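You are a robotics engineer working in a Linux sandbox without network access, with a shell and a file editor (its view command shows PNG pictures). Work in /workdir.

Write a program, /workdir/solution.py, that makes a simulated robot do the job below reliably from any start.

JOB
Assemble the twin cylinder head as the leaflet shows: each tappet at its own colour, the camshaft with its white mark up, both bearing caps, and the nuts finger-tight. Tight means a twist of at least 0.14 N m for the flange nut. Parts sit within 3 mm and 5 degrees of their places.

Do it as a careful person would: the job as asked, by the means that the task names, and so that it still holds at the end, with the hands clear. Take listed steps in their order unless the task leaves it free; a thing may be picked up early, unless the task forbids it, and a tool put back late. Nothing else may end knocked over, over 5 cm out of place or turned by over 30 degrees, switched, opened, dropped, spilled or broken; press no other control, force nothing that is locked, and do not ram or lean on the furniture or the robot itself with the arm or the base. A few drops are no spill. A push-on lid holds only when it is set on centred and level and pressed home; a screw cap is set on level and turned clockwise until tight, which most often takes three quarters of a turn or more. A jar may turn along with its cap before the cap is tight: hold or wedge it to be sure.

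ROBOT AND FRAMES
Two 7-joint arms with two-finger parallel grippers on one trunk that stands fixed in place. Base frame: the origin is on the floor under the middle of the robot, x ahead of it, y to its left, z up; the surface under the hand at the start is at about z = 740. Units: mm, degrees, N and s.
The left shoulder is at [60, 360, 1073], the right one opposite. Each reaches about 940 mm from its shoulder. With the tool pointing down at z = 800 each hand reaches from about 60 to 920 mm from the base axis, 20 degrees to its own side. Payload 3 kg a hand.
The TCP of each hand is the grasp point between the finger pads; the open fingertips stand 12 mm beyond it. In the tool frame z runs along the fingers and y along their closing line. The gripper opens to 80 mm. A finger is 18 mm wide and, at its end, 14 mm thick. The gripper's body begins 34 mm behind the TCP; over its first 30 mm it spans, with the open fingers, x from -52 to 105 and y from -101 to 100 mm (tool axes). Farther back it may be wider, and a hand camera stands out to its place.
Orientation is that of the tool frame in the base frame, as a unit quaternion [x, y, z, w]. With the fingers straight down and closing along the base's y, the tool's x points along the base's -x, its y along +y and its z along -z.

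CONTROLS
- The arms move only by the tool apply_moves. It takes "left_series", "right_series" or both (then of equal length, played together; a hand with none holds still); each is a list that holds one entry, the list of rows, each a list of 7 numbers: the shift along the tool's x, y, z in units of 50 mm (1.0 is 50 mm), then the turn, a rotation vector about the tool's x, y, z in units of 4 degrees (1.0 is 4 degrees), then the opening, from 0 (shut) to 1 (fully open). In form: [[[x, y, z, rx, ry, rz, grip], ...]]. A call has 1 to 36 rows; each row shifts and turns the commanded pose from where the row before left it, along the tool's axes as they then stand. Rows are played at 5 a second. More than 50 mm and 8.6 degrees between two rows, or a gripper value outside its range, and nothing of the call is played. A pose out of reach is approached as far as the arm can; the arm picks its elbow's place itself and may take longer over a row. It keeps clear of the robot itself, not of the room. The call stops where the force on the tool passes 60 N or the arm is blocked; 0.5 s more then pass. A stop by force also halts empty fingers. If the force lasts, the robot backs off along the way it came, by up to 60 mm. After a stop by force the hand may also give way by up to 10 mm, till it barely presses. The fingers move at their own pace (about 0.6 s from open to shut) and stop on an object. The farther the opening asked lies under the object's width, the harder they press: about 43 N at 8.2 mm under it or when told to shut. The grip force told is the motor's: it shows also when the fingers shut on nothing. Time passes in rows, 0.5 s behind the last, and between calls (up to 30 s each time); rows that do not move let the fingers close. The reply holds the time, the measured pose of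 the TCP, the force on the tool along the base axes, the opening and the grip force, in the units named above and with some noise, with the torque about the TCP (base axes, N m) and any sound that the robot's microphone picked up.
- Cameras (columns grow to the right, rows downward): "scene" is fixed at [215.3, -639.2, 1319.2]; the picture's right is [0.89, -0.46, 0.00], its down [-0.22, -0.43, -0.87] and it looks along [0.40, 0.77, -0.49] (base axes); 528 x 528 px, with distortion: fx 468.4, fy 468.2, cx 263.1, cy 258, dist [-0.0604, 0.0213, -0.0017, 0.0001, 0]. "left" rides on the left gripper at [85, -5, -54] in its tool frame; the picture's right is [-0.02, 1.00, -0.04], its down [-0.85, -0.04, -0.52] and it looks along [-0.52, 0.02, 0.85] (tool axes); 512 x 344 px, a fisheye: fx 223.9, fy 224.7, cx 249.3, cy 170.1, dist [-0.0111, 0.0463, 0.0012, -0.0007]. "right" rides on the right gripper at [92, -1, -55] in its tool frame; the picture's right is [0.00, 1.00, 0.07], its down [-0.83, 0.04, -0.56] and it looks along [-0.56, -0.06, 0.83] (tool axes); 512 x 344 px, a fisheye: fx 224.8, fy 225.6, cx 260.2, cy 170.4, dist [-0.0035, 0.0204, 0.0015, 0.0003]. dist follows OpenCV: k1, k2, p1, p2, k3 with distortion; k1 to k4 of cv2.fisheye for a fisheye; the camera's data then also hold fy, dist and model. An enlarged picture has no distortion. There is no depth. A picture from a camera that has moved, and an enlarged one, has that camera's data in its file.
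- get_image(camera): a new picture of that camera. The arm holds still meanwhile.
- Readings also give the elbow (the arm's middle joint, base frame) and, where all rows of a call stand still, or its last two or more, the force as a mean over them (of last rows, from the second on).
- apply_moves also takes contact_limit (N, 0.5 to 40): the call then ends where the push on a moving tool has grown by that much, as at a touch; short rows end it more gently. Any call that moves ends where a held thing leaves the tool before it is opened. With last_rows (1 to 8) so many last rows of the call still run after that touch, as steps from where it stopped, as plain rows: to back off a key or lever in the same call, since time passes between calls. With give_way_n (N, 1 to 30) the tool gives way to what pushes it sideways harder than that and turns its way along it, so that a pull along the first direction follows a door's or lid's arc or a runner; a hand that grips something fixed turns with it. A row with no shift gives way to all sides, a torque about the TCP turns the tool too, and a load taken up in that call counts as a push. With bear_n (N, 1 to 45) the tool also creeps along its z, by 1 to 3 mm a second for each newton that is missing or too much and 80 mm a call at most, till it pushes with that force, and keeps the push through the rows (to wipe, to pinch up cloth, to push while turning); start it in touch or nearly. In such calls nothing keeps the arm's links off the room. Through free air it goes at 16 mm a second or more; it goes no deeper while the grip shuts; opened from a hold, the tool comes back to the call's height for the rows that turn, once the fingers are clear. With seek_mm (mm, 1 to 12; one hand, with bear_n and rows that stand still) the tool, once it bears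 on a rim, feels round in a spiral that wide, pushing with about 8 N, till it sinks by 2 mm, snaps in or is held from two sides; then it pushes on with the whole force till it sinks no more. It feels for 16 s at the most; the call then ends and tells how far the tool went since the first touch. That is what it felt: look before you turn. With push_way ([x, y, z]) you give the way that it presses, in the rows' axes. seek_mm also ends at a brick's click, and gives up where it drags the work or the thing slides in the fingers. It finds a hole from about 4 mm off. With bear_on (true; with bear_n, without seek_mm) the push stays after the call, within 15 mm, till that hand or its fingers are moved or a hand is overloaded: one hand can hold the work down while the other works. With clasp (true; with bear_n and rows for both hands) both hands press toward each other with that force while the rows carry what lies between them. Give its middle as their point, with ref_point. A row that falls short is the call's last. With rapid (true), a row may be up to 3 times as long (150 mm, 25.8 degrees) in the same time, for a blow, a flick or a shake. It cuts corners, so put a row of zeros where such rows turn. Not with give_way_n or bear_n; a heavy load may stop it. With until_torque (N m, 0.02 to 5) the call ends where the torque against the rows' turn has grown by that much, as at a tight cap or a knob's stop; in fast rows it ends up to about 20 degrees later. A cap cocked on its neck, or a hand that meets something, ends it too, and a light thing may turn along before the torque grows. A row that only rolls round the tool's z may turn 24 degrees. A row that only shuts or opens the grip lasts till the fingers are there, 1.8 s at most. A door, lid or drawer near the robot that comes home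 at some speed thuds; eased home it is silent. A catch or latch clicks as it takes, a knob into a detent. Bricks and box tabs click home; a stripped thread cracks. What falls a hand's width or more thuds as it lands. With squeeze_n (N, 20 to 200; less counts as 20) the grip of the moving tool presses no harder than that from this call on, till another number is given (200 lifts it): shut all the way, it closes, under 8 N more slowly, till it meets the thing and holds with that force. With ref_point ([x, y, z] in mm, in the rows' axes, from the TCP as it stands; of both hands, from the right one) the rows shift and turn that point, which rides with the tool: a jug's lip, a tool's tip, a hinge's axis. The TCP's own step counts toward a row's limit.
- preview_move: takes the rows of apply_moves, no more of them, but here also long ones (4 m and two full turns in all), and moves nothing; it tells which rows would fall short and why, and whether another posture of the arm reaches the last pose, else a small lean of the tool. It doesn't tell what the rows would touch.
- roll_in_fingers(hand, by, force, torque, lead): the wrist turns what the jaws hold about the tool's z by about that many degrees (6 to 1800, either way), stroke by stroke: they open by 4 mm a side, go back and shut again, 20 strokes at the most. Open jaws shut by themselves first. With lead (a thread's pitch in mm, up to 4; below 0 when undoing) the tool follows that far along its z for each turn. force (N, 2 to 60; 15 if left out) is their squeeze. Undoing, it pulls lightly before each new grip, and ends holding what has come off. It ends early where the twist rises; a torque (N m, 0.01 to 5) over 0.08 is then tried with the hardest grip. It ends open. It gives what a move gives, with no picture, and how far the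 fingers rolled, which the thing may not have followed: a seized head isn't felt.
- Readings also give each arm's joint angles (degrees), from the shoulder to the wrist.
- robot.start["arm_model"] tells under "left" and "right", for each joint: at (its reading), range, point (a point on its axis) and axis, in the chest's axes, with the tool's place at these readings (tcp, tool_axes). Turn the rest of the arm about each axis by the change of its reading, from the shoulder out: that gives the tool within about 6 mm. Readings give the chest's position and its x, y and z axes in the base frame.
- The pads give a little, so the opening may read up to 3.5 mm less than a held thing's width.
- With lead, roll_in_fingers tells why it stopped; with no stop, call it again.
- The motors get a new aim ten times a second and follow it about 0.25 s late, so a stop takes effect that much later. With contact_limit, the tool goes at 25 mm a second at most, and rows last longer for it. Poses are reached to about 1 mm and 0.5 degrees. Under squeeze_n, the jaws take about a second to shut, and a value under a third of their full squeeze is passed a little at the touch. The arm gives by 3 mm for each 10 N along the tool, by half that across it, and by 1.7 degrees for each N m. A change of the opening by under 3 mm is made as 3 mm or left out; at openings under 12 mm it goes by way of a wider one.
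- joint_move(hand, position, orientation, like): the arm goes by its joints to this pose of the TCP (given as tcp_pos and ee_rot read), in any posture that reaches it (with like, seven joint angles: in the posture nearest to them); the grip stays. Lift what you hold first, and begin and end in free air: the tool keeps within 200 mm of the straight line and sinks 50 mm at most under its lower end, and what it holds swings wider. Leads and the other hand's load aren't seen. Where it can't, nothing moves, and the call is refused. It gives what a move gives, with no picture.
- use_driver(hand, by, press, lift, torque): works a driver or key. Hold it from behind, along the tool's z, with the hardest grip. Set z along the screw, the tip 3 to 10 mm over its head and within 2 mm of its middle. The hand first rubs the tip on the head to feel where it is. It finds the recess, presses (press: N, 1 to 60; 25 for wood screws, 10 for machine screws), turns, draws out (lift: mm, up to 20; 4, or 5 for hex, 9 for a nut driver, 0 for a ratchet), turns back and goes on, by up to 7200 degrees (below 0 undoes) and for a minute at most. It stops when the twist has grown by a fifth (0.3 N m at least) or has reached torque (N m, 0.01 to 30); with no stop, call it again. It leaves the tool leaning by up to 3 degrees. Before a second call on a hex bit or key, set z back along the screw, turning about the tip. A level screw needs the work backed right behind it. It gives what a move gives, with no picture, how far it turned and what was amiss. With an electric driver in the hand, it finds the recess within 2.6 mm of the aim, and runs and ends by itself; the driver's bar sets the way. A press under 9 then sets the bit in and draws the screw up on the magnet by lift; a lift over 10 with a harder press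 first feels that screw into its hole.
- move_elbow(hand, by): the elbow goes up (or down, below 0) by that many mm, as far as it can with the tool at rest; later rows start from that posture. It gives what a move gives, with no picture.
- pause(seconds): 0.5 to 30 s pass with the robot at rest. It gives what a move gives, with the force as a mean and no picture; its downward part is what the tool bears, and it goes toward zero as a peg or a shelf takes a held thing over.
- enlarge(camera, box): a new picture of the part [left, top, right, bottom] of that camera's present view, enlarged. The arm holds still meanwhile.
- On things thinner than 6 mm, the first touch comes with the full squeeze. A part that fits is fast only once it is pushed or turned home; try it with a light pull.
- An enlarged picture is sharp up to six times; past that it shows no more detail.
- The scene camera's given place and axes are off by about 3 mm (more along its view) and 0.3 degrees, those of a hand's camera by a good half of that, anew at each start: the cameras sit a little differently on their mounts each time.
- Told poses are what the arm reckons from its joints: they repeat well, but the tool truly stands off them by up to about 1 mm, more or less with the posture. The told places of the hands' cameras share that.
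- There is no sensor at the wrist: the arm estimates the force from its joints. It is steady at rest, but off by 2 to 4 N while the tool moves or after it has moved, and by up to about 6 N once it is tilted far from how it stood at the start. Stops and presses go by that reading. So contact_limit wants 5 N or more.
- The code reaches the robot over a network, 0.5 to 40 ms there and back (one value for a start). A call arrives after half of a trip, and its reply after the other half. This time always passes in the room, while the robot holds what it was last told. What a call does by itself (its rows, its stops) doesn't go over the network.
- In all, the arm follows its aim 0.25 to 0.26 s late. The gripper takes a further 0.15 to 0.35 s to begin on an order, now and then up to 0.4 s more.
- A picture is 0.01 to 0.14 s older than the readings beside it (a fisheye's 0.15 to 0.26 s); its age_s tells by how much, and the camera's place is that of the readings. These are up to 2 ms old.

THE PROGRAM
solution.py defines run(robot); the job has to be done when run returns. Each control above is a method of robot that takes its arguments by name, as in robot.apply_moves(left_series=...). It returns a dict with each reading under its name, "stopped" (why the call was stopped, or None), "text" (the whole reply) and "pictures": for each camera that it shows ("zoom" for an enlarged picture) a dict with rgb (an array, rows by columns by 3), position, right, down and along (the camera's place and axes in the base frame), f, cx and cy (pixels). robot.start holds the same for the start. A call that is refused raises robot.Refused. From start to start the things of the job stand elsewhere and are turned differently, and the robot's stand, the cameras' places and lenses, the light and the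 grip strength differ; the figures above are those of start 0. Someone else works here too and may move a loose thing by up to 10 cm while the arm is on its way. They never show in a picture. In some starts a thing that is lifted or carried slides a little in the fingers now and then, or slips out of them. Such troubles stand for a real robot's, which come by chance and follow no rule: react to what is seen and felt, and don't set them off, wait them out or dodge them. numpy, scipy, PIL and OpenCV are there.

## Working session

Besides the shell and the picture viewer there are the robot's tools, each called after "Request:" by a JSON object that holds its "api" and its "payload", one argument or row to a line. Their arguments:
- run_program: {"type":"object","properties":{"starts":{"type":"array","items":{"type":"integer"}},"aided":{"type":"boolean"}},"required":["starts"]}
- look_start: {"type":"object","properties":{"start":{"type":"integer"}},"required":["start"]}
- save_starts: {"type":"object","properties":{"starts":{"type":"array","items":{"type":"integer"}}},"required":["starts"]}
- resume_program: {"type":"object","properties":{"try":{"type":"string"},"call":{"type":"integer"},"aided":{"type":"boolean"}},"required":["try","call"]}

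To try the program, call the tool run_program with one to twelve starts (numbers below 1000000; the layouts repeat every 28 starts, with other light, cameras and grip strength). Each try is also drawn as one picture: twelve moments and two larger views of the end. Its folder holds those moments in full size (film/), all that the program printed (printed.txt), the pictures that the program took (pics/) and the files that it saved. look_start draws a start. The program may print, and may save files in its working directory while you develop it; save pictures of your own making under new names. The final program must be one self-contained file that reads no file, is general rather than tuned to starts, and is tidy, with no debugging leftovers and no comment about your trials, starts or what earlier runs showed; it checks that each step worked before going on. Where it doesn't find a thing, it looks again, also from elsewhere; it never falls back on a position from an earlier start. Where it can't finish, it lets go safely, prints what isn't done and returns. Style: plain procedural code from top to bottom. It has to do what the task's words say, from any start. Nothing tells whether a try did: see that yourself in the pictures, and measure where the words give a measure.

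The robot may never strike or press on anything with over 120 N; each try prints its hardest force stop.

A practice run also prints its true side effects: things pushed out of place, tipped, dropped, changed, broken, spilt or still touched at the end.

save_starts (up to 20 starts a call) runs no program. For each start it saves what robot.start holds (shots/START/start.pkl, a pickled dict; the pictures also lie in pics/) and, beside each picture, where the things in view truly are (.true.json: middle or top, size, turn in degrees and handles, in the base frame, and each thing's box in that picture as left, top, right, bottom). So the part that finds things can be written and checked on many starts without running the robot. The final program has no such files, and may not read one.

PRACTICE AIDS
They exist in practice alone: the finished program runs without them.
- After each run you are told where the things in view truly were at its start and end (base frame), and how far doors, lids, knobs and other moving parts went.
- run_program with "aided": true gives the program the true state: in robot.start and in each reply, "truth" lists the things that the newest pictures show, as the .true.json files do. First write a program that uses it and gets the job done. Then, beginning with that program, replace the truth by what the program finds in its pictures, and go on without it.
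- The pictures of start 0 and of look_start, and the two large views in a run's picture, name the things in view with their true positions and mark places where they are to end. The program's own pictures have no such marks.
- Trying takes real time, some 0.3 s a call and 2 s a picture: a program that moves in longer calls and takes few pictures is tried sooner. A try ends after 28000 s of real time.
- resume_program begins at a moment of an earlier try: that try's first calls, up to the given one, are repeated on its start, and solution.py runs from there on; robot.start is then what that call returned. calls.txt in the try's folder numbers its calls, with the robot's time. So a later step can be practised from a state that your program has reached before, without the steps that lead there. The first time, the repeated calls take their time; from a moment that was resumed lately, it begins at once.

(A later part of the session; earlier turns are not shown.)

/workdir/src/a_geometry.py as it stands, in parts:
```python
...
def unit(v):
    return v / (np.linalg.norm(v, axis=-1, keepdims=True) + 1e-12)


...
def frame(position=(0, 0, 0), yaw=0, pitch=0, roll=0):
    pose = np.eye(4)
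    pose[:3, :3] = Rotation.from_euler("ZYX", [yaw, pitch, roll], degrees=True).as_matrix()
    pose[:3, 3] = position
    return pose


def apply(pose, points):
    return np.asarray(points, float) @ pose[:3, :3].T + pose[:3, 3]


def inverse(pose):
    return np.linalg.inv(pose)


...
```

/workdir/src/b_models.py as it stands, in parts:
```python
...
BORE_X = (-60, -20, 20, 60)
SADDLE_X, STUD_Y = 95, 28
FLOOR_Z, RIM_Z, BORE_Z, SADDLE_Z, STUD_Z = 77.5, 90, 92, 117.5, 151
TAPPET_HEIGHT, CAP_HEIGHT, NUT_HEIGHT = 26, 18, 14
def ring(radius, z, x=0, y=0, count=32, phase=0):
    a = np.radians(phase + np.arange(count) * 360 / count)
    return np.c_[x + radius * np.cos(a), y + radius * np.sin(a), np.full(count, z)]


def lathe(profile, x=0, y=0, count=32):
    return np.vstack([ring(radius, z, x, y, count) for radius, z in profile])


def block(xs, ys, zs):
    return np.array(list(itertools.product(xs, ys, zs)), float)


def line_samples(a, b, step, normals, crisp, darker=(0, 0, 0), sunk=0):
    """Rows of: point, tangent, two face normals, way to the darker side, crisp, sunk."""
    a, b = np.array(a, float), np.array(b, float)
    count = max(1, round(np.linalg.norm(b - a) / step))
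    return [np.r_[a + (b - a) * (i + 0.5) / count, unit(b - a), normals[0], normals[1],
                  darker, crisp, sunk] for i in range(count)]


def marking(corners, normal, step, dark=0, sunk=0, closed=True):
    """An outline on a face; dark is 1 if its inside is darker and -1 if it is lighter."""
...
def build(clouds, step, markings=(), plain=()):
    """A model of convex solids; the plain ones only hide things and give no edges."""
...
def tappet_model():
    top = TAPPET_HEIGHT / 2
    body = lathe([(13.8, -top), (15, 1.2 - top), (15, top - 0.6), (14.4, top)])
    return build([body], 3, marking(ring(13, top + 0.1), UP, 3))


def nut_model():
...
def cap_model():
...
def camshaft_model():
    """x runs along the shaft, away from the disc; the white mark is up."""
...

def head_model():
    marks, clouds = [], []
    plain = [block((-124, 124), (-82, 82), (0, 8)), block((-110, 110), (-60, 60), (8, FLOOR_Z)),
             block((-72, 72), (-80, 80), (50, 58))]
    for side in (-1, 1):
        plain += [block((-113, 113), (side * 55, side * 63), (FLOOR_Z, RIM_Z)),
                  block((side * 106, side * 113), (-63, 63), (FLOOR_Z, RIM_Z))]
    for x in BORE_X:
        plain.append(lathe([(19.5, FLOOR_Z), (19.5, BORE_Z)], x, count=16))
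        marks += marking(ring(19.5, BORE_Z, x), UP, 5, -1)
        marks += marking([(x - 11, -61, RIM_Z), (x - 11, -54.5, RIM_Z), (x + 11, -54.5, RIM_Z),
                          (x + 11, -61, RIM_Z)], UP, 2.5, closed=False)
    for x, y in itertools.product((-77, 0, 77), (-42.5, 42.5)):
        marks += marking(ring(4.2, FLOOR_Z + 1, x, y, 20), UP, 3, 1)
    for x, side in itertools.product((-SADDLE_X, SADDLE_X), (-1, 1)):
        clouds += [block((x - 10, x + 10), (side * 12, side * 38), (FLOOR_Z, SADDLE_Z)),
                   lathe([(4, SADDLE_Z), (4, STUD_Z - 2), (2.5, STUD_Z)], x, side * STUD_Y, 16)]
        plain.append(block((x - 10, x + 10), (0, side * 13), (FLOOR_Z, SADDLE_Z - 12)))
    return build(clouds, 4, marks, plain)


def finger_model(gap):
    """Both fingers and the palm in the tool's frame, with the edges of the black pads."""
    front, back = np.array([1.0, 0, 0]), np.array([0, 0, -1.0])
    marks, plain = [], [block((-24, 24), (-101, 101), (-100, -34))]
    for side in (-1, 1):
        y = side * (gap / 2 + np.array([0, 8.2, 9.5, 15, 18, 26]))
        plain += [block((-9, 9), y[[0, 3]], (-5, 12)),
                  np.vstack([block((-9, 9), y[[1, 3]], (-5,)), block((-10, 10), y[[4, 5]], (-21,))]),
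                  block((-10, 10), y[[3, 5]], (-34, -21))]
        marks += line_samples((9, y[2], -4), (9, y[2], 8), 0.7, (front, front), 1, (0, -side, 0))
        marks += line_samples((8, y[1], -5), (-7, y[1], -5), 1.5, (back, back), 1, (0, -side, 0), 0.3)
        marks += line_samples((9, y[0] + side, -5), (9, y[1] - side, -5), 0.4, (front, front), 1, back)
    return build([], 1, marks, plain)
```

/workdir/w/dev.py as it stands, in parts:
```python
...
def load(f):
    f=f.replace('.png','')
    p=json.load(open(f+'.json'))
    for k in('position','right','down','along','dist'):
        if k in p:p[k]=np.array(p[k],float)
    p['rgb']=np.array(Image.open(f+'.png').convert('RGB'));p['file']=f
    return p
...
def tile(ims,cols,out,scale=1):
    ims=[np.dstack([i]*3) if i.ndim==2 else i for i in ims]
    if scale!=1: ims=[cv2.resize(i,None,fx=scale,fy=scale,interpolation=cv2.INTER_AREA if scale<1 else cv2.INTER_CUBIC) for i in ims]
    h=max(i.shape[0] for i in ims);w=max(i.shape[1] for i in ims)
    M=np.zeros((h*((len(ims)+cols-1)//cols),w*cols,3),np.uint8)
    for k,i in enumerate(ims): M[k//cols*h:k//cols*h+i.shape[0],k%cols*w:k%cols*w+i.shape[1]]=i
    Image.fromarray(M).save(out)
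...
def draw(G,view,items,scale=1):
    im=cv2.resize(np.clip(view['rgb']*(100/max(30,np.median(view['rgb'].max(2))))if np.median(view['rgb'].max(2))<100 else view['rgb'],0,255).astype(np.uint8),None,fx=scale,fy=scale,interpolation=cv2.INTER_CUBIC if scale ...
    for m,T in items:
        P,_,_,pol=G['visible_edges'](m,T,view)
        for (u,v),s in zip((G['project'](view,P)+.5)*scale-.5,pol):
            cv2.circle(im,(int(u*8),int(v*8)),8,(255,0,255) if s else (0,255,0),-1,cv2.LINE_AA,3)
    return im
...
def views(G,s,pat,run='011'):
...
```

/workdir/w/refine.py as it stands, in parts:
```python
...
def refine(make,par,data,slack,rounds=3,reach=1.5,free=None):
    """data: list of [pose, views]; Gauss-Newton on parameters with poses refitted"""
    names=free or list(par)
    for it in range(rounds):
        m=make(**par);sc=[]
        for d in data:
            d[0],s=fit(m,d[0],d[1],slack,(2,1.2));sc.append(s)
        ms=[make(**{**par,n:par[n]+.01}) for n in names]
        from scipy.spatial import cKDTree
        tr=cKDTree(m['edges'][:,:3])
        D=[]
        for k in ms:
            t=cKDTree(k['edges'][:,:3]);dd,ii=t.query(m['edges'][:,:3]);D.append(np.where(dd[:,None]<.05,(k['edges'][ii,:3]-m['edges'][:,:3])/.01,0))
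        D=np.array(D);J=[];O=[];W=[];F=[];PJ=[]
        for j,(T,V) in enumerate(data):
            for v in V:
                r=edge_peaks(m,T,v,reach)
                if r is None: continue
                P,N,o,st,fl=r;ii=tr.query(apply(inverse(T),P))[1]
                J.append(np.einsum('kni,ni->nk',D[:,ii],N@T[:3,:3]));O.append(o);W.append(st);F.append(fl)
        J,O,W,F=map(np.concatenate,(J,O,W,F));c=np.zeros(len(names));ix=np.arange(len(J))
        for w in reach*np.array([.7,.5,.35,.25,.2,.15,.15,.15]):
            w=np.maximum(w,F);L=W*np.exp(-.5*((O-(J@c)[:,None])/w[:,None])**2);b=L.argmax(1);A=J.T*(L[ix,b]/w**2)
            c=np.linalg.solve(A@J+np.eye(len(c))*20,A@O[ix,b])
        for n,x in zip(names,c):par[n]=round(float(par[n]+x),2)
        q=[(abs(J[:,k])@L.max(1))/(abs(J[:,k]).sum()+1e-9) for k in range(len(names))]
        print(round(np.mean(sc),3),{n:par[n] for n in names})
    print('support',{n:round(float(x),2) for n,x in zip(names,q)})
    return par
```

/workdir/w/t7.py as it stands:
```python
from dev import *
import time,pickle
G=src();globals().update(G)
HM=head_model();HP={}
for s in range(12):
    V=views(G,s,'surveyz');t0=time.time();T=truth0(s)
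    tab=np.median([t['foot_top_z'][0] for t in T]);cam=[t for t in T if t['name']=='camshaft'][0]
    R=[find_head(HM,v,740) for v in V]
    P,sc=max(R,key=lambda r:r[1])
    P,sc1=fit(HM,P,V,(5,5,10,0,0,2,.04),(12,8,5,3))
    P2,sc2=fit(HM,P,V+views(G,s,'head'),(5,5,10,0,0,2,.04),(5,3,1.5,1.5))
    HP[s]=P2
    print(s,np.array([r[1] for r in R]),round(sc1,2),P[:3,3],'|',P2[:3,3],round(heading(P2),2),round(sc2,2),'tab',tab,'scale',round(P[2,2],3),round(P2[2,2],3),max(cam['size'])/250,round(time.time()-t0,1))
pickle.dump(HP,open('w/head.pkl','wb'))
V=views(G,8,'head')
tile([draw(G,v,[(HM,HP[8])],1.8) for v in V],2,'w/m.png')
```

View /workdir/w/m.png

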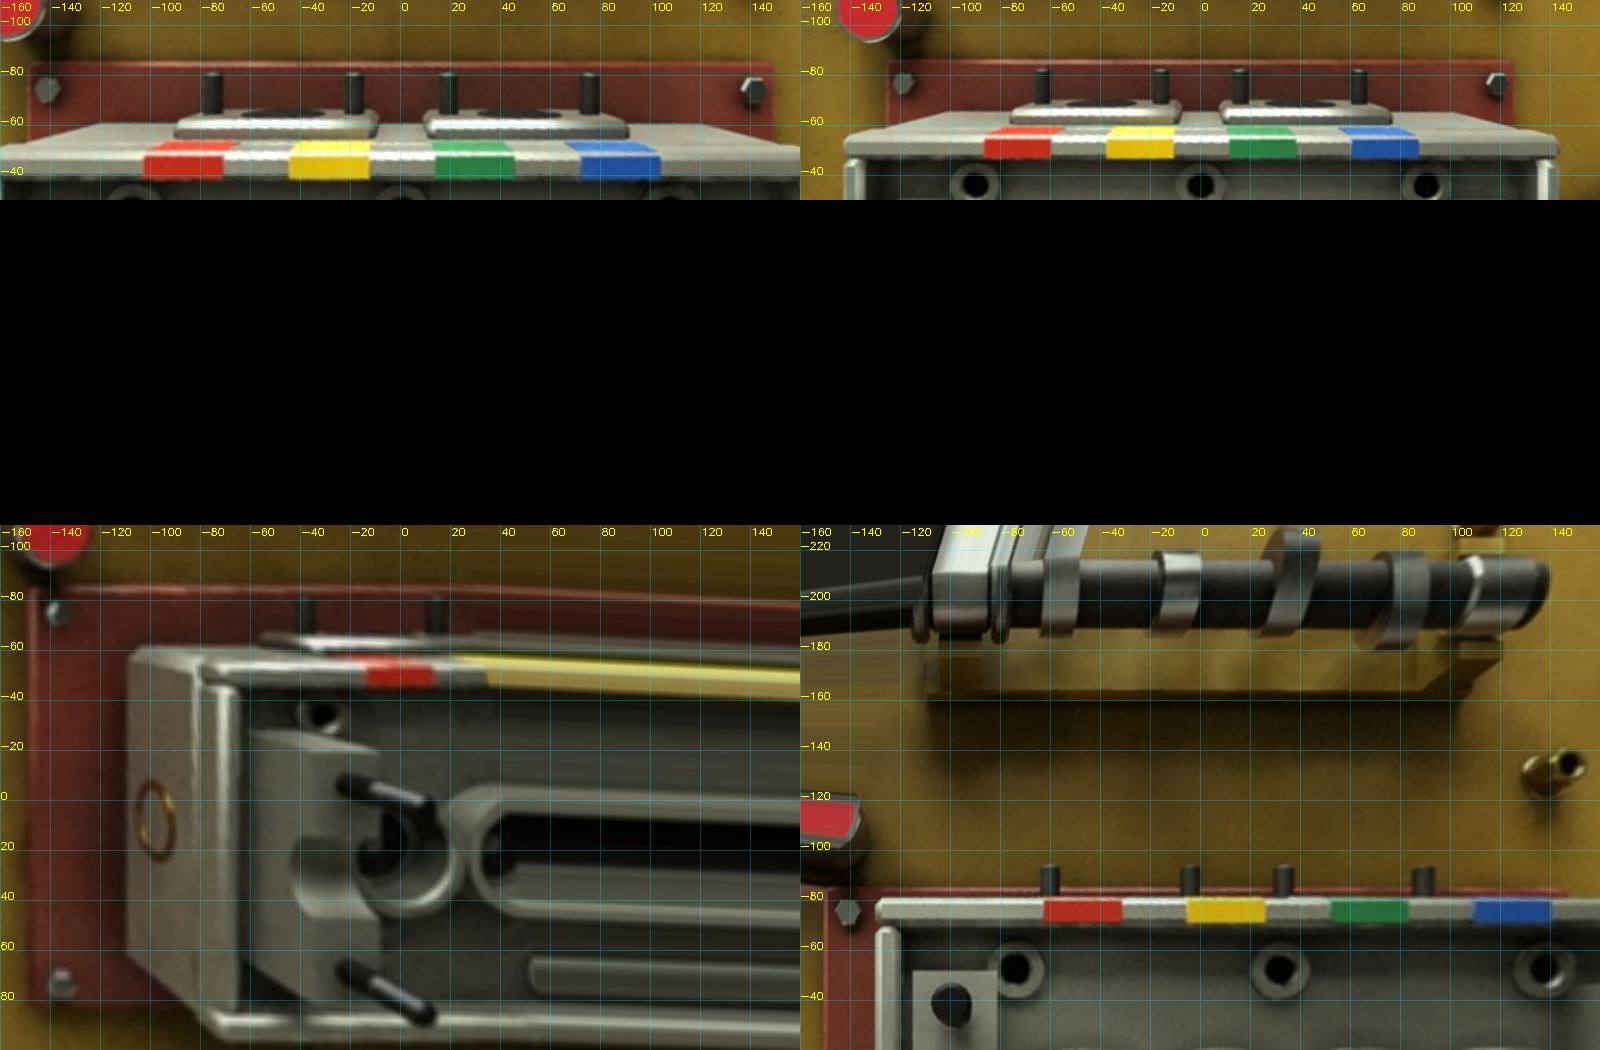

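```bash
cd /workdir; python3 - <<'E'
s=open('src/b_models.py').read()
a=s.index('def head_model');b=s.index('def finger_model')
s=s[:a]+'''def head_model():
    plate = block((-150, 150), (-85, 85), (0, PLATE_Z))
    marks, clouds = marking(plate[[1, 3, 7, 5]], UP, 12), []
    plain = [plate, block((-115, 115), (-62, 62), (PLATE_Z, FLOOR_Z)), block((-70, 70), (-68, 68), (28, 68))]
    plain += [block((x - 4, x + 4), (-82, 82), (44, 52)) for x in (-63, -17, 17, 63)]
    for side in (-1, 1):
        plain += [block((-115, 115), (side * 55, side * 62), (FLOOR_Z, RIM_Z)),
                  block((side * 109, side * 115), (-62, 62), (FLOOR_Z, RIM_Z))]
        plain += [lathe([(6, PLATE_Z), (6, PLATE_Z + 5)], side * 140, y, 6) for y in (-75, 75)]
    for x in BORE_X:
        plain.append(lathe([(20, FLOOR_Z), (20, BORE_Z)], x, count=16))
        marks += marking(ring(20, BORE_Z, x), UP, 5, -1) + marking(ring(15.15, BORE_Z - 1.4, x), UP, 5, 1, 1.4)
        marks += marking([(x - 11, -61, RIM_Z), (x - 11, -54.5, RIM_Z), (x + 11, -54.5, RIM_Z),
                          (x + 11, -61, RIM_Z)], UP, 2.5, closed=False)
    for x, y in itertools.product((-78, 0, 78), (-43, 43)):
        marks += marking(ring(4.2, FLOOR_Z + 0.8, x, y, 20), UP, 3, 1)
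    for x, side in itertools.product((-SADDLE_X, SADDLE_X), (-1, 1)):
        clouds += [block((x - 10.1, x + 10.1), (side * 12.1, side * 38), (FLOOR_Z, SADDLE_Z)),
                   lathe([(3.8, SADDLE_Z), (3.8, STUD_Z - 1.5), (2.9, STUD_Z)], x, side * STUD_Y, 16)]
        plain.append(block((x - 10, x + 10), (0, side * 13), (FLOOR_Z, SADDLE_Z - 12)))
    return build(clouds, 4, marks, plain)


'''+s[b:]
s=s.replace("FLOOR_Z, RIM_Z, BORE_Z, SADDLE_Z, STUD_Z = 77.5, 90, 92, 117.5, 151","PLATE_Z, FLOOR_Z, RIM_Z, BORE_Z, SADDLE_Z, STUD_Z = 6, 77, 89.1, 92, 116.7, 150.4")
open('src/b_models.py','w').write(s)
E
sed -i 's/    P,sc1=fit(HM,P,V,(5,5,10,0,0,2,.04),(12,8,5,3))/    eye=V[int(np.argmax([r[1] for r in R]))]["pose"][:3,3];P,sc1=max((fit(HM,frame(eye)@np.diag([k,k,k,1])@frame(-eye)@P,V,(5,5,10,0,0,2,.04),(8,5,3)) for k in (.96,.98,1,1.02,1.04)),key=lambda r:r[1])/' w/t7.py; python3 w/t7.py
cat > w/t10.py <<'E'
from refine import *
HP=pickle.load(open('w/head.pkl','rb'))
def get(kind,model,dyaw=0,off=0):
    data=[]
    for s in HP:
        V=views(G,s,'');sc=HP[s][2,2];tab=HP[s][2,3]
        for v in V:
            if v['tag'].startswith('hover') and v['tag'].endswith(kind):
                t=min(v['truth'],key=lambda t:np.linalg.norm(np.array(t['centre'])-v['X']))
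                if np.linalg.norm(np.array(t['centre'])-v['X'])>2 or t['tilt']>2: continue
                W=[v]+[w for w in V if w['tag'].startswith('far') and w['X']==v['X'] and w['h']==v['h']]
                for w in W:
                    for k in('truth',):w.pop(k)
                T=frame(t['centre'],t['yaw']+dyaw)@np.diag([sc,sc,sc,1])@frame((off,0,0))
                T2,q=fit(model,T,W,(2,2,2,0,0,3),(4,2,1))
                if q>.25:data.append([T2,W,T])
    d=np.array([a[:3,3]-b[:3,3] for a,_,b in data]);print(kind,len(data),'err',d.mean(0),d.std(0))
    return data[::max(1,len(data)//16)]
def tap(r,c,cb,ct,dr,top,cz):
    return build([lathe([(r-cb, -13), (r, cb - 13), (r, top - cz), (r-ct, top)])], 3, marking(ring(dr, top + 0.1), UP, 3))
refine(tap,dict(r=15,c=0,cb=1.2,ct=.6,dr=13,top=13,cz=.6),get('tappet',tappet_model()),(1,1,1,0,0,1),free=['r','cb','ct','dr','top','cz'],reach=1)
def nut(R,top,c,tr,fr,fh,f2,h2,hr,hz):
    hexagon = np.vstack([lathe([(R, h2-7), (R, top - c)], count=6), ring(tr, top, count=24)])
    flange = lathe([(fr, -7), (fr, fh - 7), (f2, h2 - 7)], count=24)
    return build([hexagon, flange], 2, marking(ring(hr, top - hz, count=24), UP, 2, 1, 1))
refine(nut,dict(R=7.5,top=7,c=1,tr=6.3,fr=8.75,fh=1,f2=8,h2=1.6,hr=4.25,hz=.6),get('nut',nut_model()),(1,1,1,0,0,1),reach=1)
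def cap(w,top,c,hr,hz,ar,L,R):
    profile = [(R, -9), (R, top - c), (R-c, top)]
    bosses = [lathe(profile, y=y, count=24) for y in (-L, L)]
    marks = []
    for y in (-STUD_Y, STUD_Y):
        marks += marking(ring(hr, top - hz, y=y, count=20), UP, 3, 1, hz)
    a = np.radians(np.arange(0, 181, 15))
    for side in (-1, 1):
        across = np.array([side, 0.0, 0.0])
        marks += marking(np.c_[np.full(len(a), side * w), ar * np.cos(a), ar * np.sin(a) - 9], across, 3, closed=False)
        marks += line_samples((side * w, -STUD_Y, top), (side * w, STUD_Y, top), 3, (across, UP), 1)
        for end in (-1, 1):
            marks += line_samples((side * w, end * ar, -9), (side * w, end * STUD_Y, -9),3, (across, -UP), 1)
    return build(bosses, 3, marks, [block((-w, w), (-STUD_Y, STUD_Y), (-9, top))])
refine(cap,dict(w=10,top=9,c=1.4,hr=4.5,hz=1.5,ar=12.3,L=28,R=10),get('cap',cap_model(),90),(1,1,1,0,0,1),reach=1)
D=get('camshaft',camshaft_model(),0,13)
tile([draw(G,v,[(camshaft_model(),d[0])],1) for d in D[:3] for v in d[1]],3,'w/m.png')
E
python3 w/t10.py
```

```text
0 [0.05 0.57 0.   0.  ] 0.57 [669.34 103.34 741.33] | [670.6  104.04 738.86] -94.88 0.62 tab 740.0 scale 1.046 1.055 1.052 2.1
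1 [0.57 0.62 0.52 0.  ] 0.52 [688.9  132.32 734.47] | [690.79 132.51 733.28] -79.12 0.6 tab 732.0 scale 0.995 0.999 1.004 1.9
2 [0.   0.46 0.57 0.  ] 0.46 [610.79 -39.97 740.98] | [612.23 -39.2  738.83] -96.1 0.5 tab 739.0 scale 0.947 0.955 0.956 1.8
3 [0.48 0.54 0.   0.  ] 0.5 [728.19 153.94 747.72] | [729.71 154.19 745.65] -89.64 0.59 tab 747.0 scale 0.927 0.936 0.936 1.9
4 [0.   0.57 0.72 0.  ] 0.61 [516.17 -48.8  737.41] | [516.28 -48.39 737.05] -94.57 0.55 tab 735.0 scale 1.019 1.02 1.028 1.8
5 [0.   0.45 0.53 0.  ] 0.49 [575.91 -94.29 733.79] | [576.61 -94.09 731.65] -97.17 0.55 tab 732.0 scale 1.06 1.068 1.068 1.8
6 [0.   0.   0.63 0.69] 0.65 [ 615.84 -381.9   740.02] | [ 615.93 -382.01  739.28] -120.86 0.69 tab 739.0 scale 1.002 1.004 1.008 1.6
7 [0.   0.55 0.54 0.  ] 0.53 [721.4   -9.33 729.85] | [721.43  -9.33 729.78] -95.09 0.53 tab 730.0 scale 1.081 1.081 1.092 1.4
8 [0.   0.59 0.6  0.  ] 0.56 [585.73 119.01 742.15] | [586.89 119.57 740.83] -87.13 0.55 tab 741.0 scale 0.977 0.983 0.984 1.8
9 [0.62 0.68 0.   0.  ] 0.62 [681.61 261.7  734.77] | [681.81 261.41 734.56] -77.42 0.68 tab 733.0 scale 0.974 0.973 0.98 1.6
10 [0.44 0.49 0.55 0.  ] 0.42 [726.48 187.96 733.39] | [727.54 187.76 731.37] -76.14 0.57 tab 732.0 scale 0.966 0.975 0.976 2.1
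11 [0.6  0.63 0.   0.  ] 0.6 [601.09 271.47 735.75] | [601.91 271.56 735.1 ] -77.3 0.66 tab 735.0 scale 0.928 0.931 0.932 1.5
tappet 46 err [-0.68 -0.01 -0.22] [0.76 0.44 0.67]Traceback (most recent call last):
  File "/workdir/w/t10.py", line 21, in <module>
    refine(tap,dict(r=15,c=0,cb=1.2,ct=.6,dr=13,top=13,cz=.6),get('tappet',tappet_model()),(1,1,1,0,0,1),free=['r','cb','ct','dr','top','cz'],reach=1)
    ~~~~~~^^^^^^^^^^^^^^^^^^^^^^^^^^^^^^^^^^^^^^^^^^^^^^^^^^^^^^^^^^^^^^^^^^^^^^^^^^^^^^^^^^^^^^^^^^^^^^^^^^^^^^^^^^^^^^^^^^^^^^^^^^^^^^^^^^^^^^^^^^^^
  File "/workdir/w/refine.py", line 18, in refine
    for j,(T,V) in enumerate(data):
          ^^^^^
ValueError: too many values to unpack (expected 2)
```

View /workdir/w/m.png

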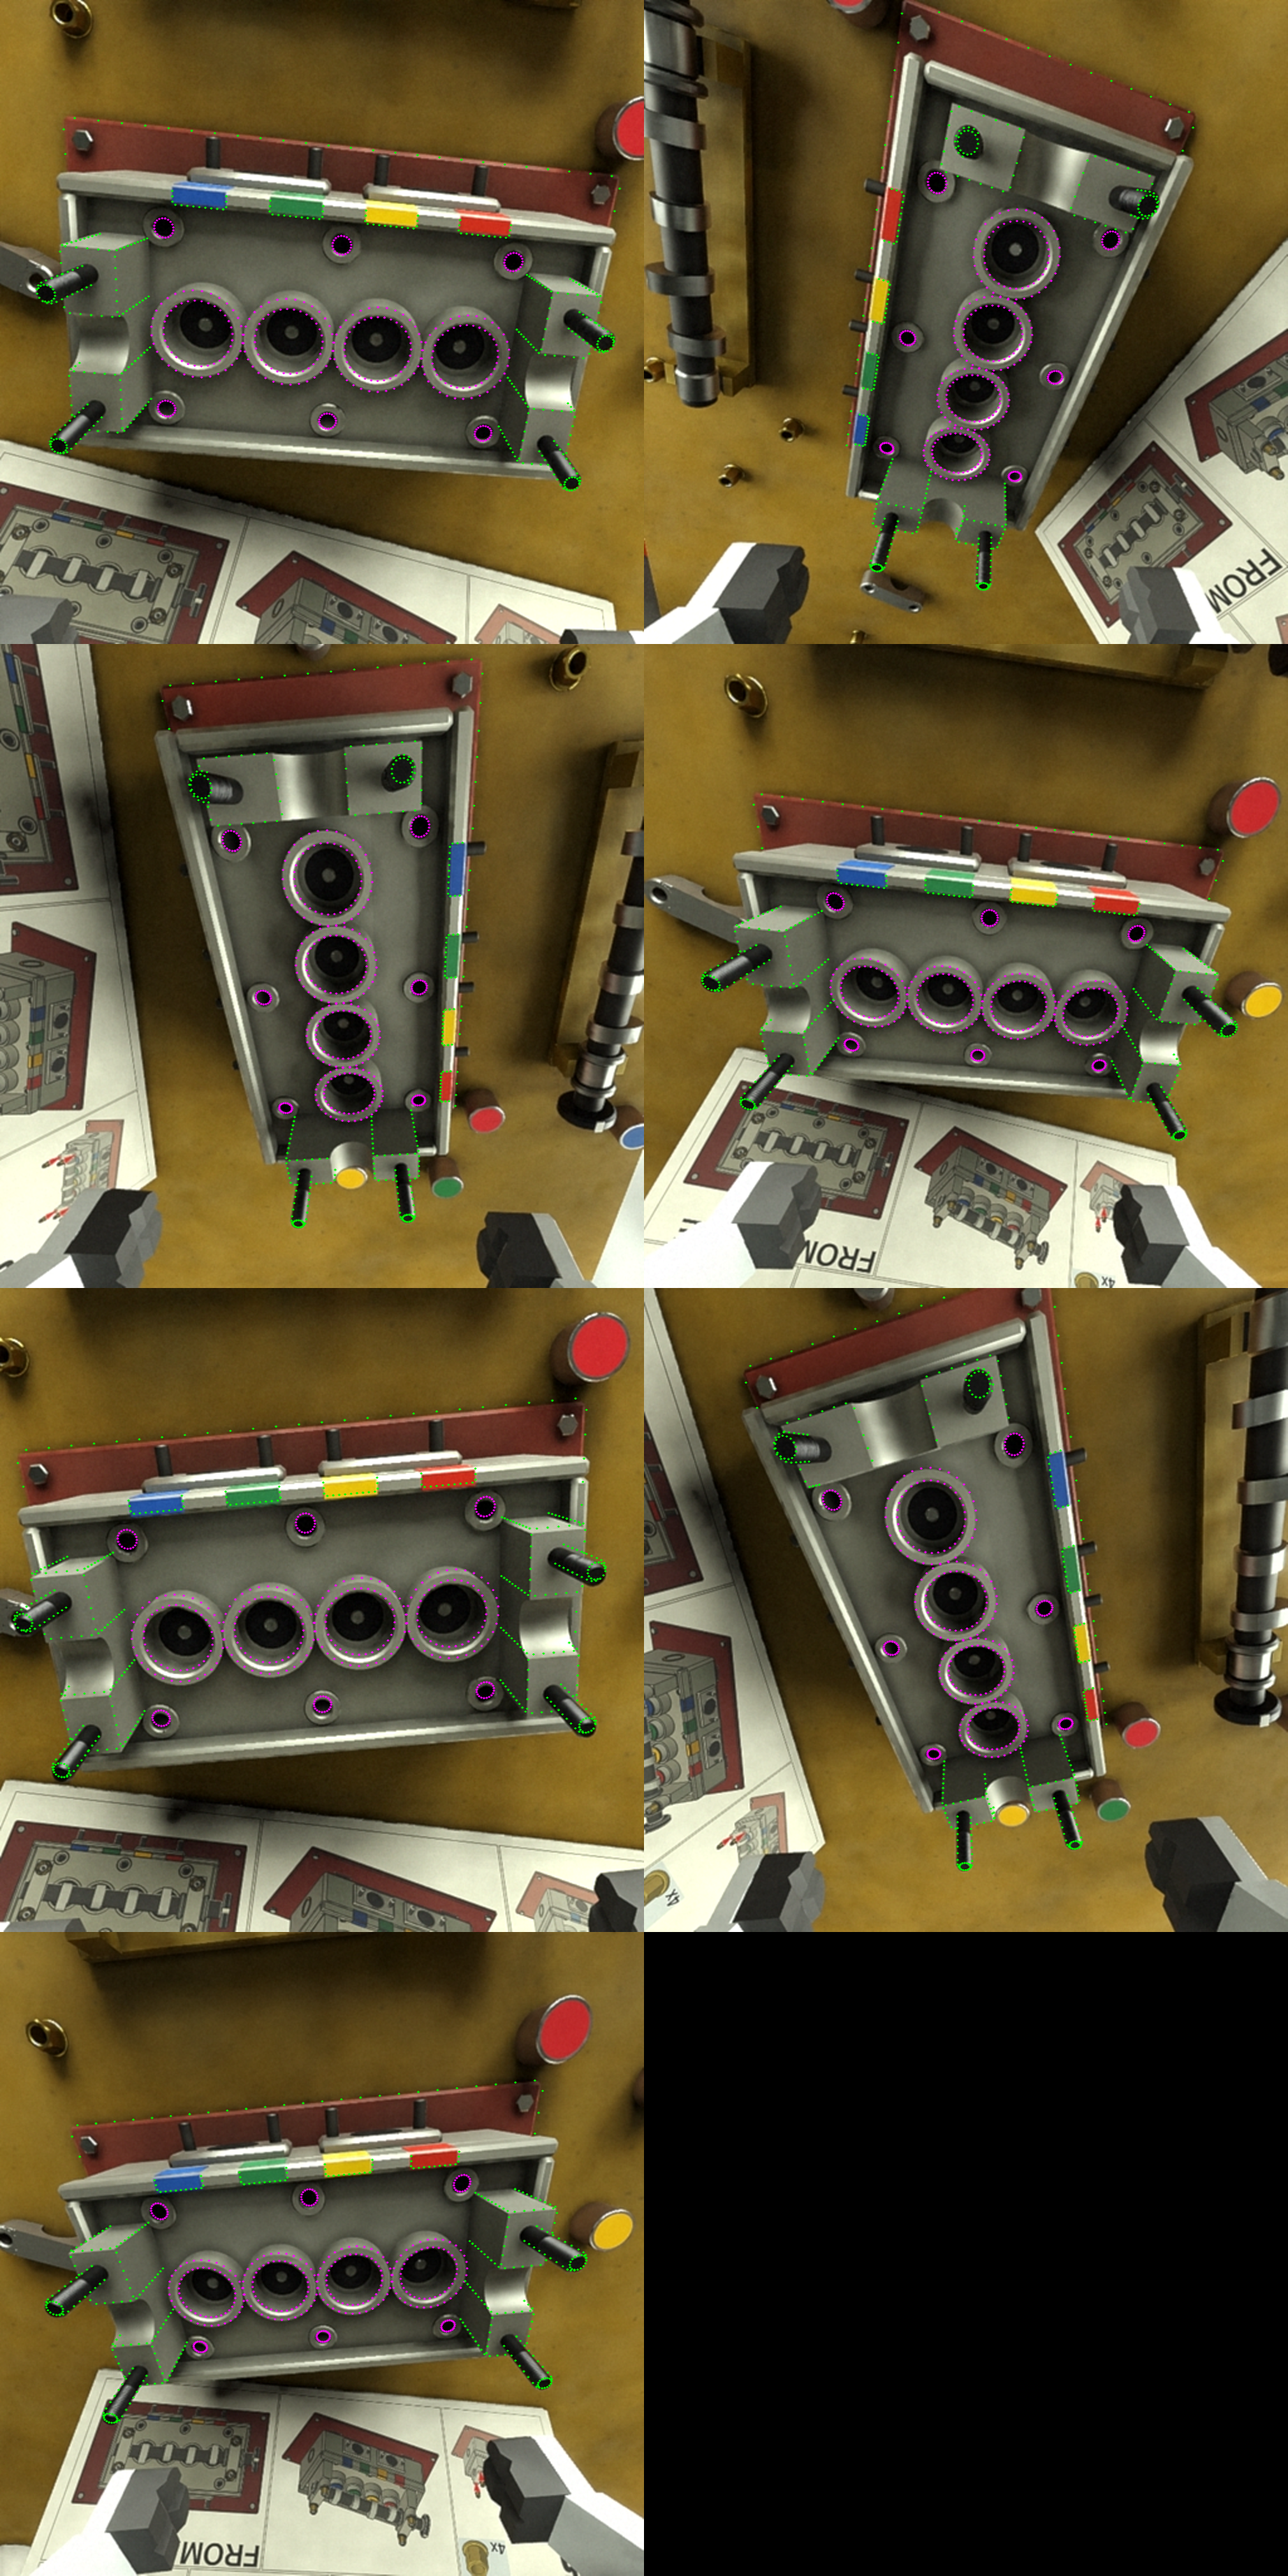

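```bash
cd /workdir; sed -i '/^V=views(G,8/,$d' w/t7.py; sed -i 's/for j,(T,V) in enumerate(data)/for j,(T,V,*_) in enumerate(data)/; s/^        print(round(np.mean(sc),3),{n:par\[n\] for n in names})/        if it in(0,rounds-1):print(round(np.mean(sc),3),{n:par[n] for n in names})/' w/refine.py; rm w/m.png; python3 w/t10.py
```

```text
tappet 46 err [-0.68 -0.01 -0.22] [0.76 0.44 0.67]
0.568 {'r': 14.94, 'cb': 1.05, 'ct': 0.59, 'dr': 12.78, 'top': 13.1, 'cz': 0.78}
0.609 {'r': 14.89, 'cb': 1.06, 'ct': 0.61, 'dr': 12.74, 'top': 13.09, 'cz': 0.79}
support {'r': 0.51, 'cb': 0.42, 'ct': 0.56, 'dr': 0.6, 'top': 0.61, 'cz': 0.56}
nut 46 err [-0.28 -0.22 -0.37] [0.88 0.56 0.99]
0.508 {'R': 7.55, 'top': 7.01, 'c': 1.56, 'tr': 6.2, 'fr': 8.74, 'fh': 1.37, 'f2': 8.21, 'h2': 2.04, 'hr': 4.33, 'hz': 0.66}
0.534 {'R': 7.52, 'top': 7.0, 'c': 2.28, 'tr': 6.2, 'fr': 8.76, 'fh': 1.4, 'f2': 8.26, 'h2': 2.11, 'hr': 4.34, 'hz': 0.66}
support {'R': 0.23, 'top': 0.58, 'c': 0.19, 'tr': 0.45, 'fr': 0.53, 'fh': 0.58, 'f2': 0.53, 'h2': 0.61, 'hr': 0.57, 'hz': 0.66}
cap 0 err nan nan/workdir/w/t10.py:17: RuntimeWarning: Mean of empty slice.
  d=np.array([a[:3,3]-b[:3,3] for a,_,b in data]);print(kind,len(data),'err',d.mean(0),d.std(0))
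numpy/_core/_methods.py:144: RuntimeWarning: invalid value encountered in scalar divide
  ret = ret.dtype.type(ret / rcount)
numpy/_core/_methods.py:222: RuntimeWarning: Degrees of freedom <= 0 for slice
  ret = _var(a, axis=axis, dtype=dtype, out=out, ddof=ddof,
numpy/_core/_methods.py:180: RuntimeWarning: invalid value encountered in divide
  arrmean = um.true_divide(arrmean, div, out=arrmean,
numpy/_core/_methods.py:214: RuntimeWarning: invalid value encountered in scalar divide
  ret = ret.dtype.type(ret / rcount)
Traceback (most recent call last):
  File "/workdir/w/t10.py", line 41, in <module>
    refine(cap,dict(w=10,top=9,c=1.4,hr=4.5,hz=1.5,ar=12.3,L=28,R=10),get('cap',cap_model(),90),(1,1,1,0,0,1),reach=1)
    ~~~~~~^^^^^^^^^^^^^^^^^^^^^^^^^^^^^^^^^^^^^^^^^^^^^^^^^^^^^^^^^^^^^^^^^^^^^^^^^^^^^^^^^^^^^^^^^^^^^^^^^^^^^^^^^^^^
  File "/workdir/w/refine.py", line 24, in refine
    J,O,W,F=map(np.concatenate,(J,O,W,F));c=np.zeros(len(names));ix=np.arange(len(J))
    ^^^^^^^
ValueError: need at least one array to concatenate
```

View /workdir/w/m.png

```text
The path /workdir/w/m.png does not exist. Please provide a valid path.
```

```bash
cd /workdir; sed -i "s/get('cap',cap_model(),90)/get('cap',cap_model(),0)/; s/^refine(tap/0 and refine(tap/; s/^refine(nut/0 and refine(nut/" w/t10.py; sed -i '$d' w/t10.py; cat >> w/t10.py <<'E'
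N=get('nut',nut_model())
tile([draw(G,v,[(camshaft_model(),d[0])],1) for d in D[1:3] for v in d[1]]+[draw(G,d[1][0],[(nut_model(),d[0])],1) for d in N[1:9:2]],4,'w/m.png')
E
python3 w/t10.py
```

```text
cap 24 err [-0.01 -0.16 -0.86] [0.65 0.66 1.23]
0.527 {'w': 10.02, 'top': 8.98, 'c': 1.31, 'hr': 4.4, 'hz': 1.48, 'ar': 12.25, 'L': 27.99, 'R': 9.92}
0.537 {'w': 10.03, 'top': 8.93, 'c': 1.3, 'hr': 4.39, 'hz': 1.46, 'ar': 12.23, 'L': 28.0, 'R': 9.9}
support {'w': 0.54, 'top': 0.44, 'c': 0.32, 'hr': 0.56, 'hz': 0.53, 'ar': 0.7, 'L': 0.35, 'R': 0.38}
camshaft 11 err [-0.47 -1.   -1.77] [0.64 0.61 0.93]
nut 46 err [-0.28 -0.22 -0.37] [0.88 0.56 0.99]
```

View /workdir/w/m.png

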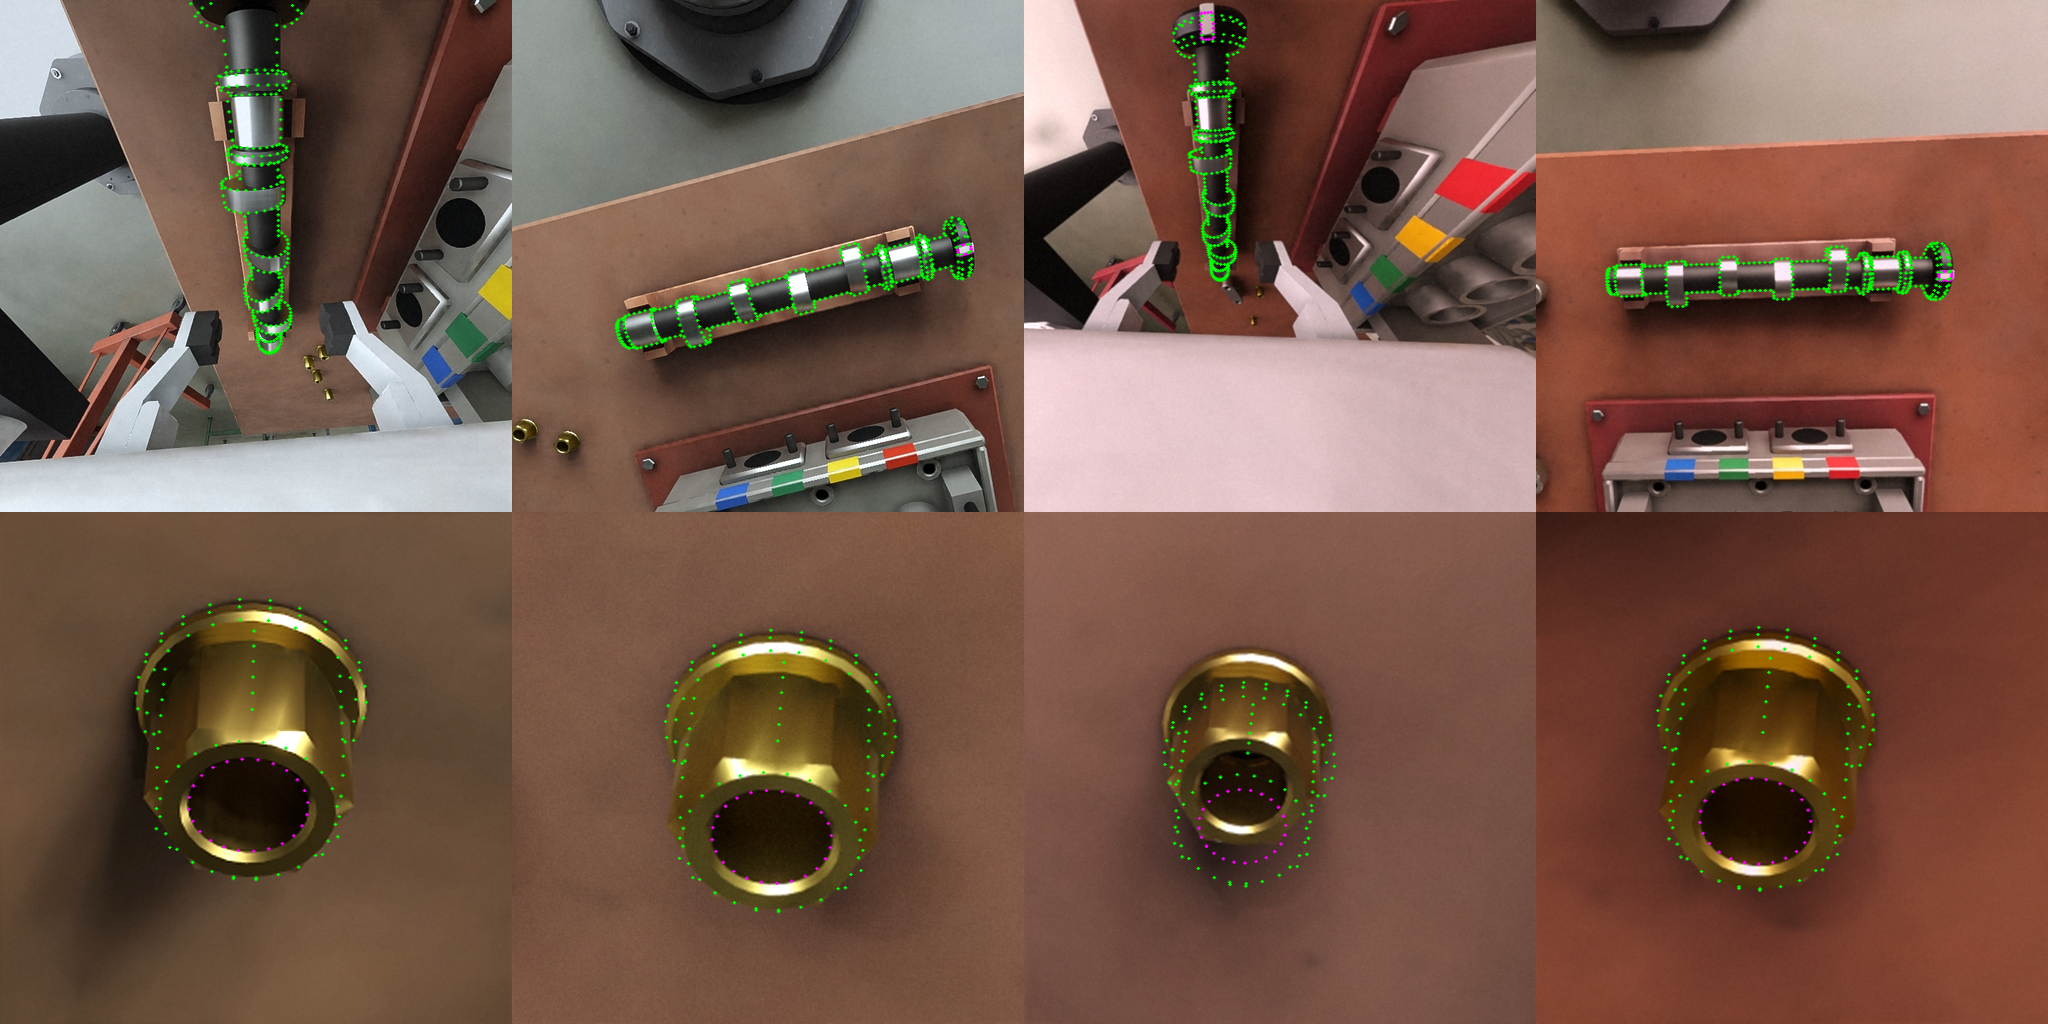

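```bash
cd /workdir; sed -i '/^refine(cap/,$d' w/t10.py; cat >> w/t10.py <<'E'
refine(nut,dict(R=7.5,top=7,c=1,tr=6.3,fr=8.75,fh=1.3,f2=8.2,h2=2,hr=4.3,hz=.6),get('nut',nut_model(),30),(1,1,1,0,0,1),reach=1)
def cam(r,e,d0,d1,dr,dc,jr,jw,cx,cw,cr,cc,lw,lb,ln,lo,r0,r1,r2,r3,mw,mz,m0,m1):
    profiles = [[(r, d1), (r, e-1.5), (r-1.5, e)],[(dr-dc, d0), (dr, d0+dc), (dr, d1-dc), (dr-dc, d1)]]
    profiles += [[(jr, x - jw), (jr, x + jw)] for x in (-SADDLE_X, SADDLE_X)]
    profiles += [[(cr-cc, x - cw), (cr, x - cw+cc), (cr, x + cw-cc), (cr-cc, x + cw)] for x in (-SADDLE_X - cx, -SADDLE_X + cx)]
    clouds = [lathe(profile, count=24)[:, [2, 0, 1]] for profile in profiles]
    lobe = np.vstack([lathe([(lb, -lw), (lb, lw)], count=24),lathe([(ln, -lw), (ln, lw)], y=lo,count=24)])[:, [2, 0, 1]]
    clouds += [apply(frame((x, 0, 0), roll=roll*5), lobe) for x, roll in zip(BORE_X, (r0,r1,r2,r3))]
    mark = [(m0, -mw, mz), (m1, -mw, mz), (m1, mw, mz), (m0, mw, mz)]
    return build(clouds, 4, marking(mark, UP, 1.5, -1))
D=get('camshaft',camshaft_model(),0,13)
p=refine(cam,dict(r=10.5,e=112,d0=-138,d1=-129,dr=21,dc=2,jr=12,jw=10.5,cx=14.5,cw=3,cr=15.5,cc=1.3,lw=6.3,lb=13.5,ln=9,lo=11,r0=15,r1=-5,r2=5,r3=-15,mw=3,mz=21.6,m0=-138,m1=-129),D,(1,1,1,1,1,1),8,reach=1.5)
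m=cam(**p);print(np.array([Rotation.from_matrix(unit(d[0][:3,:3])).as_euler('ZYX',degrees=True) for d in D]).T)
HH=[HP[s] for s in HP if s!=2];print(np.array([apply(inverse(h),d[0][:3,3]) for h,d in zip(HH,D)]).T)
tile([draw(G,v,[(m,d[0])],1.5)[:500] for d in D[1:3] for v in d[1]],2,'w/m.png')
E
rm w/m.png; python3 w/t10.py
```

```text
nut 46 err [-0.29 -0.19 -0.38] [0.88 0.56 1.02]
0.565 {'R': 7.49, 'top': 7.03, 'c': 1.34, 'tr': 6.21, 'fr': 8.76, 'fh': 1.44, 'f2': 8.23, 'h2': 2.07, 'hr': 4.35, 'hz': 0.66}
0.574 {'R': 7.49, 'top': 7.02, 'c': 1.43, 'tr': 6.21, 'fr': 8.77, 'fh': 1.45, 'f2': 8.24, 'h2': 2.08, 'hr': 4.35, 'hz': 0.66}
support {'R': 0.43, 'top': 0.6, 'c': 0.45, 'tr': 0.46, 'fr': 0.54, 'fh': 0.6, 'f2': 0.56, 'h2': 0.66, 'hr': 0.57, 'hz': 0.68}
camshaft 11 err [-0.47 -1.   -1.77] [0.64 0.61 0.93]
0.456 {'r': 10.4, 'e': 111.93, 'd0': -139.34, 'd1': -129.65, 'dr': 20.81, 'dc': 1.87, 'jr': 11.81, 'jw': 9.51, 'cx': 14.37, 'cw': 3.14, 'cr': 15.17, 'cc': 1.39, 'lw': 6.16, 'lb': 13.52, 'ln': 9.69, 'lo': 10.56, 'r0': 14.97, 'r1': -5.4, 'r2': 5.02, 'r3': -14.88, 'mw': 3.17, 'mz': 21.56, 'm0': -139.08, 'm1': -129.13}
0.514 {'r': 10.34, 'e': 111.9, 'd0': -140.04, 'd1': -129.99, 'dr': 20.69, 'dc': 1.94, 'jr': 11.84, 'jw': 9.46, 'cx': 14.49, 'cw': 3.28, 'cr': 15.19, 'cc': 1.51, 'lw': 6.14, 'lb': 13.46, 'ln': 11.6, 'lo': 8.64, 'r0': 15.21, 'r1': -6.14, 'r2': 5.51, 'r3': -15.11, 'mw': 3.35, 'mz': 20.47, 'm0': -140.17, 'm1': -129.68}
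support {'r': 0.5, 'e': 0.52, 'd0': 0.45, 'd1': 0.45, 'dr': 0.46, 'dc': 0.42, 'jr': 0.46, 'jw': 0.45, 'cx': 0.38, 'cw': 0.38, 'cr': 0.36, 'cc': 0.4, 'lw': 0.45, 'lb': 0.42, 'ln': 0.44, 'lo': 0.41, 'r0': 0.41, 'r1': 0.49, 'r2': 0.49, 'r3': 0.48, 'mw': 0.62, 'mz': 0.57, 'm0': 0.52, 'm1': 0.62}
[[ -94.51  -79.07  -89.7   -94.73  -97.13 -120.85  -95.37  -87.52  -77.4   -76.26  -77.22]
 [  -0.52   -0.07   -0.39    0.08   -0.08    0.25   -0.42   -0.01   -0.06    0.07    0.03]
 [   0.27    0.05   -0.62    0.79   -0.22   -0.08    0.63    0.55    0.15    1.01   -0.92]]
[[   0.59    0.1     0.39    0.21    0.31   -0.14   -0.79    0.19   -0.42   -0.33    0.18]
 [-170.86 -180.93 -193.5  -175.52 -169.24 -178.91 -166.88 -183.76 -184.97 -185.41 -193.35]
 [  31.27   30.83   31.06   31.66   31.75   31.4    31.16   31.29   31.16   31.57   32.  ]]
```

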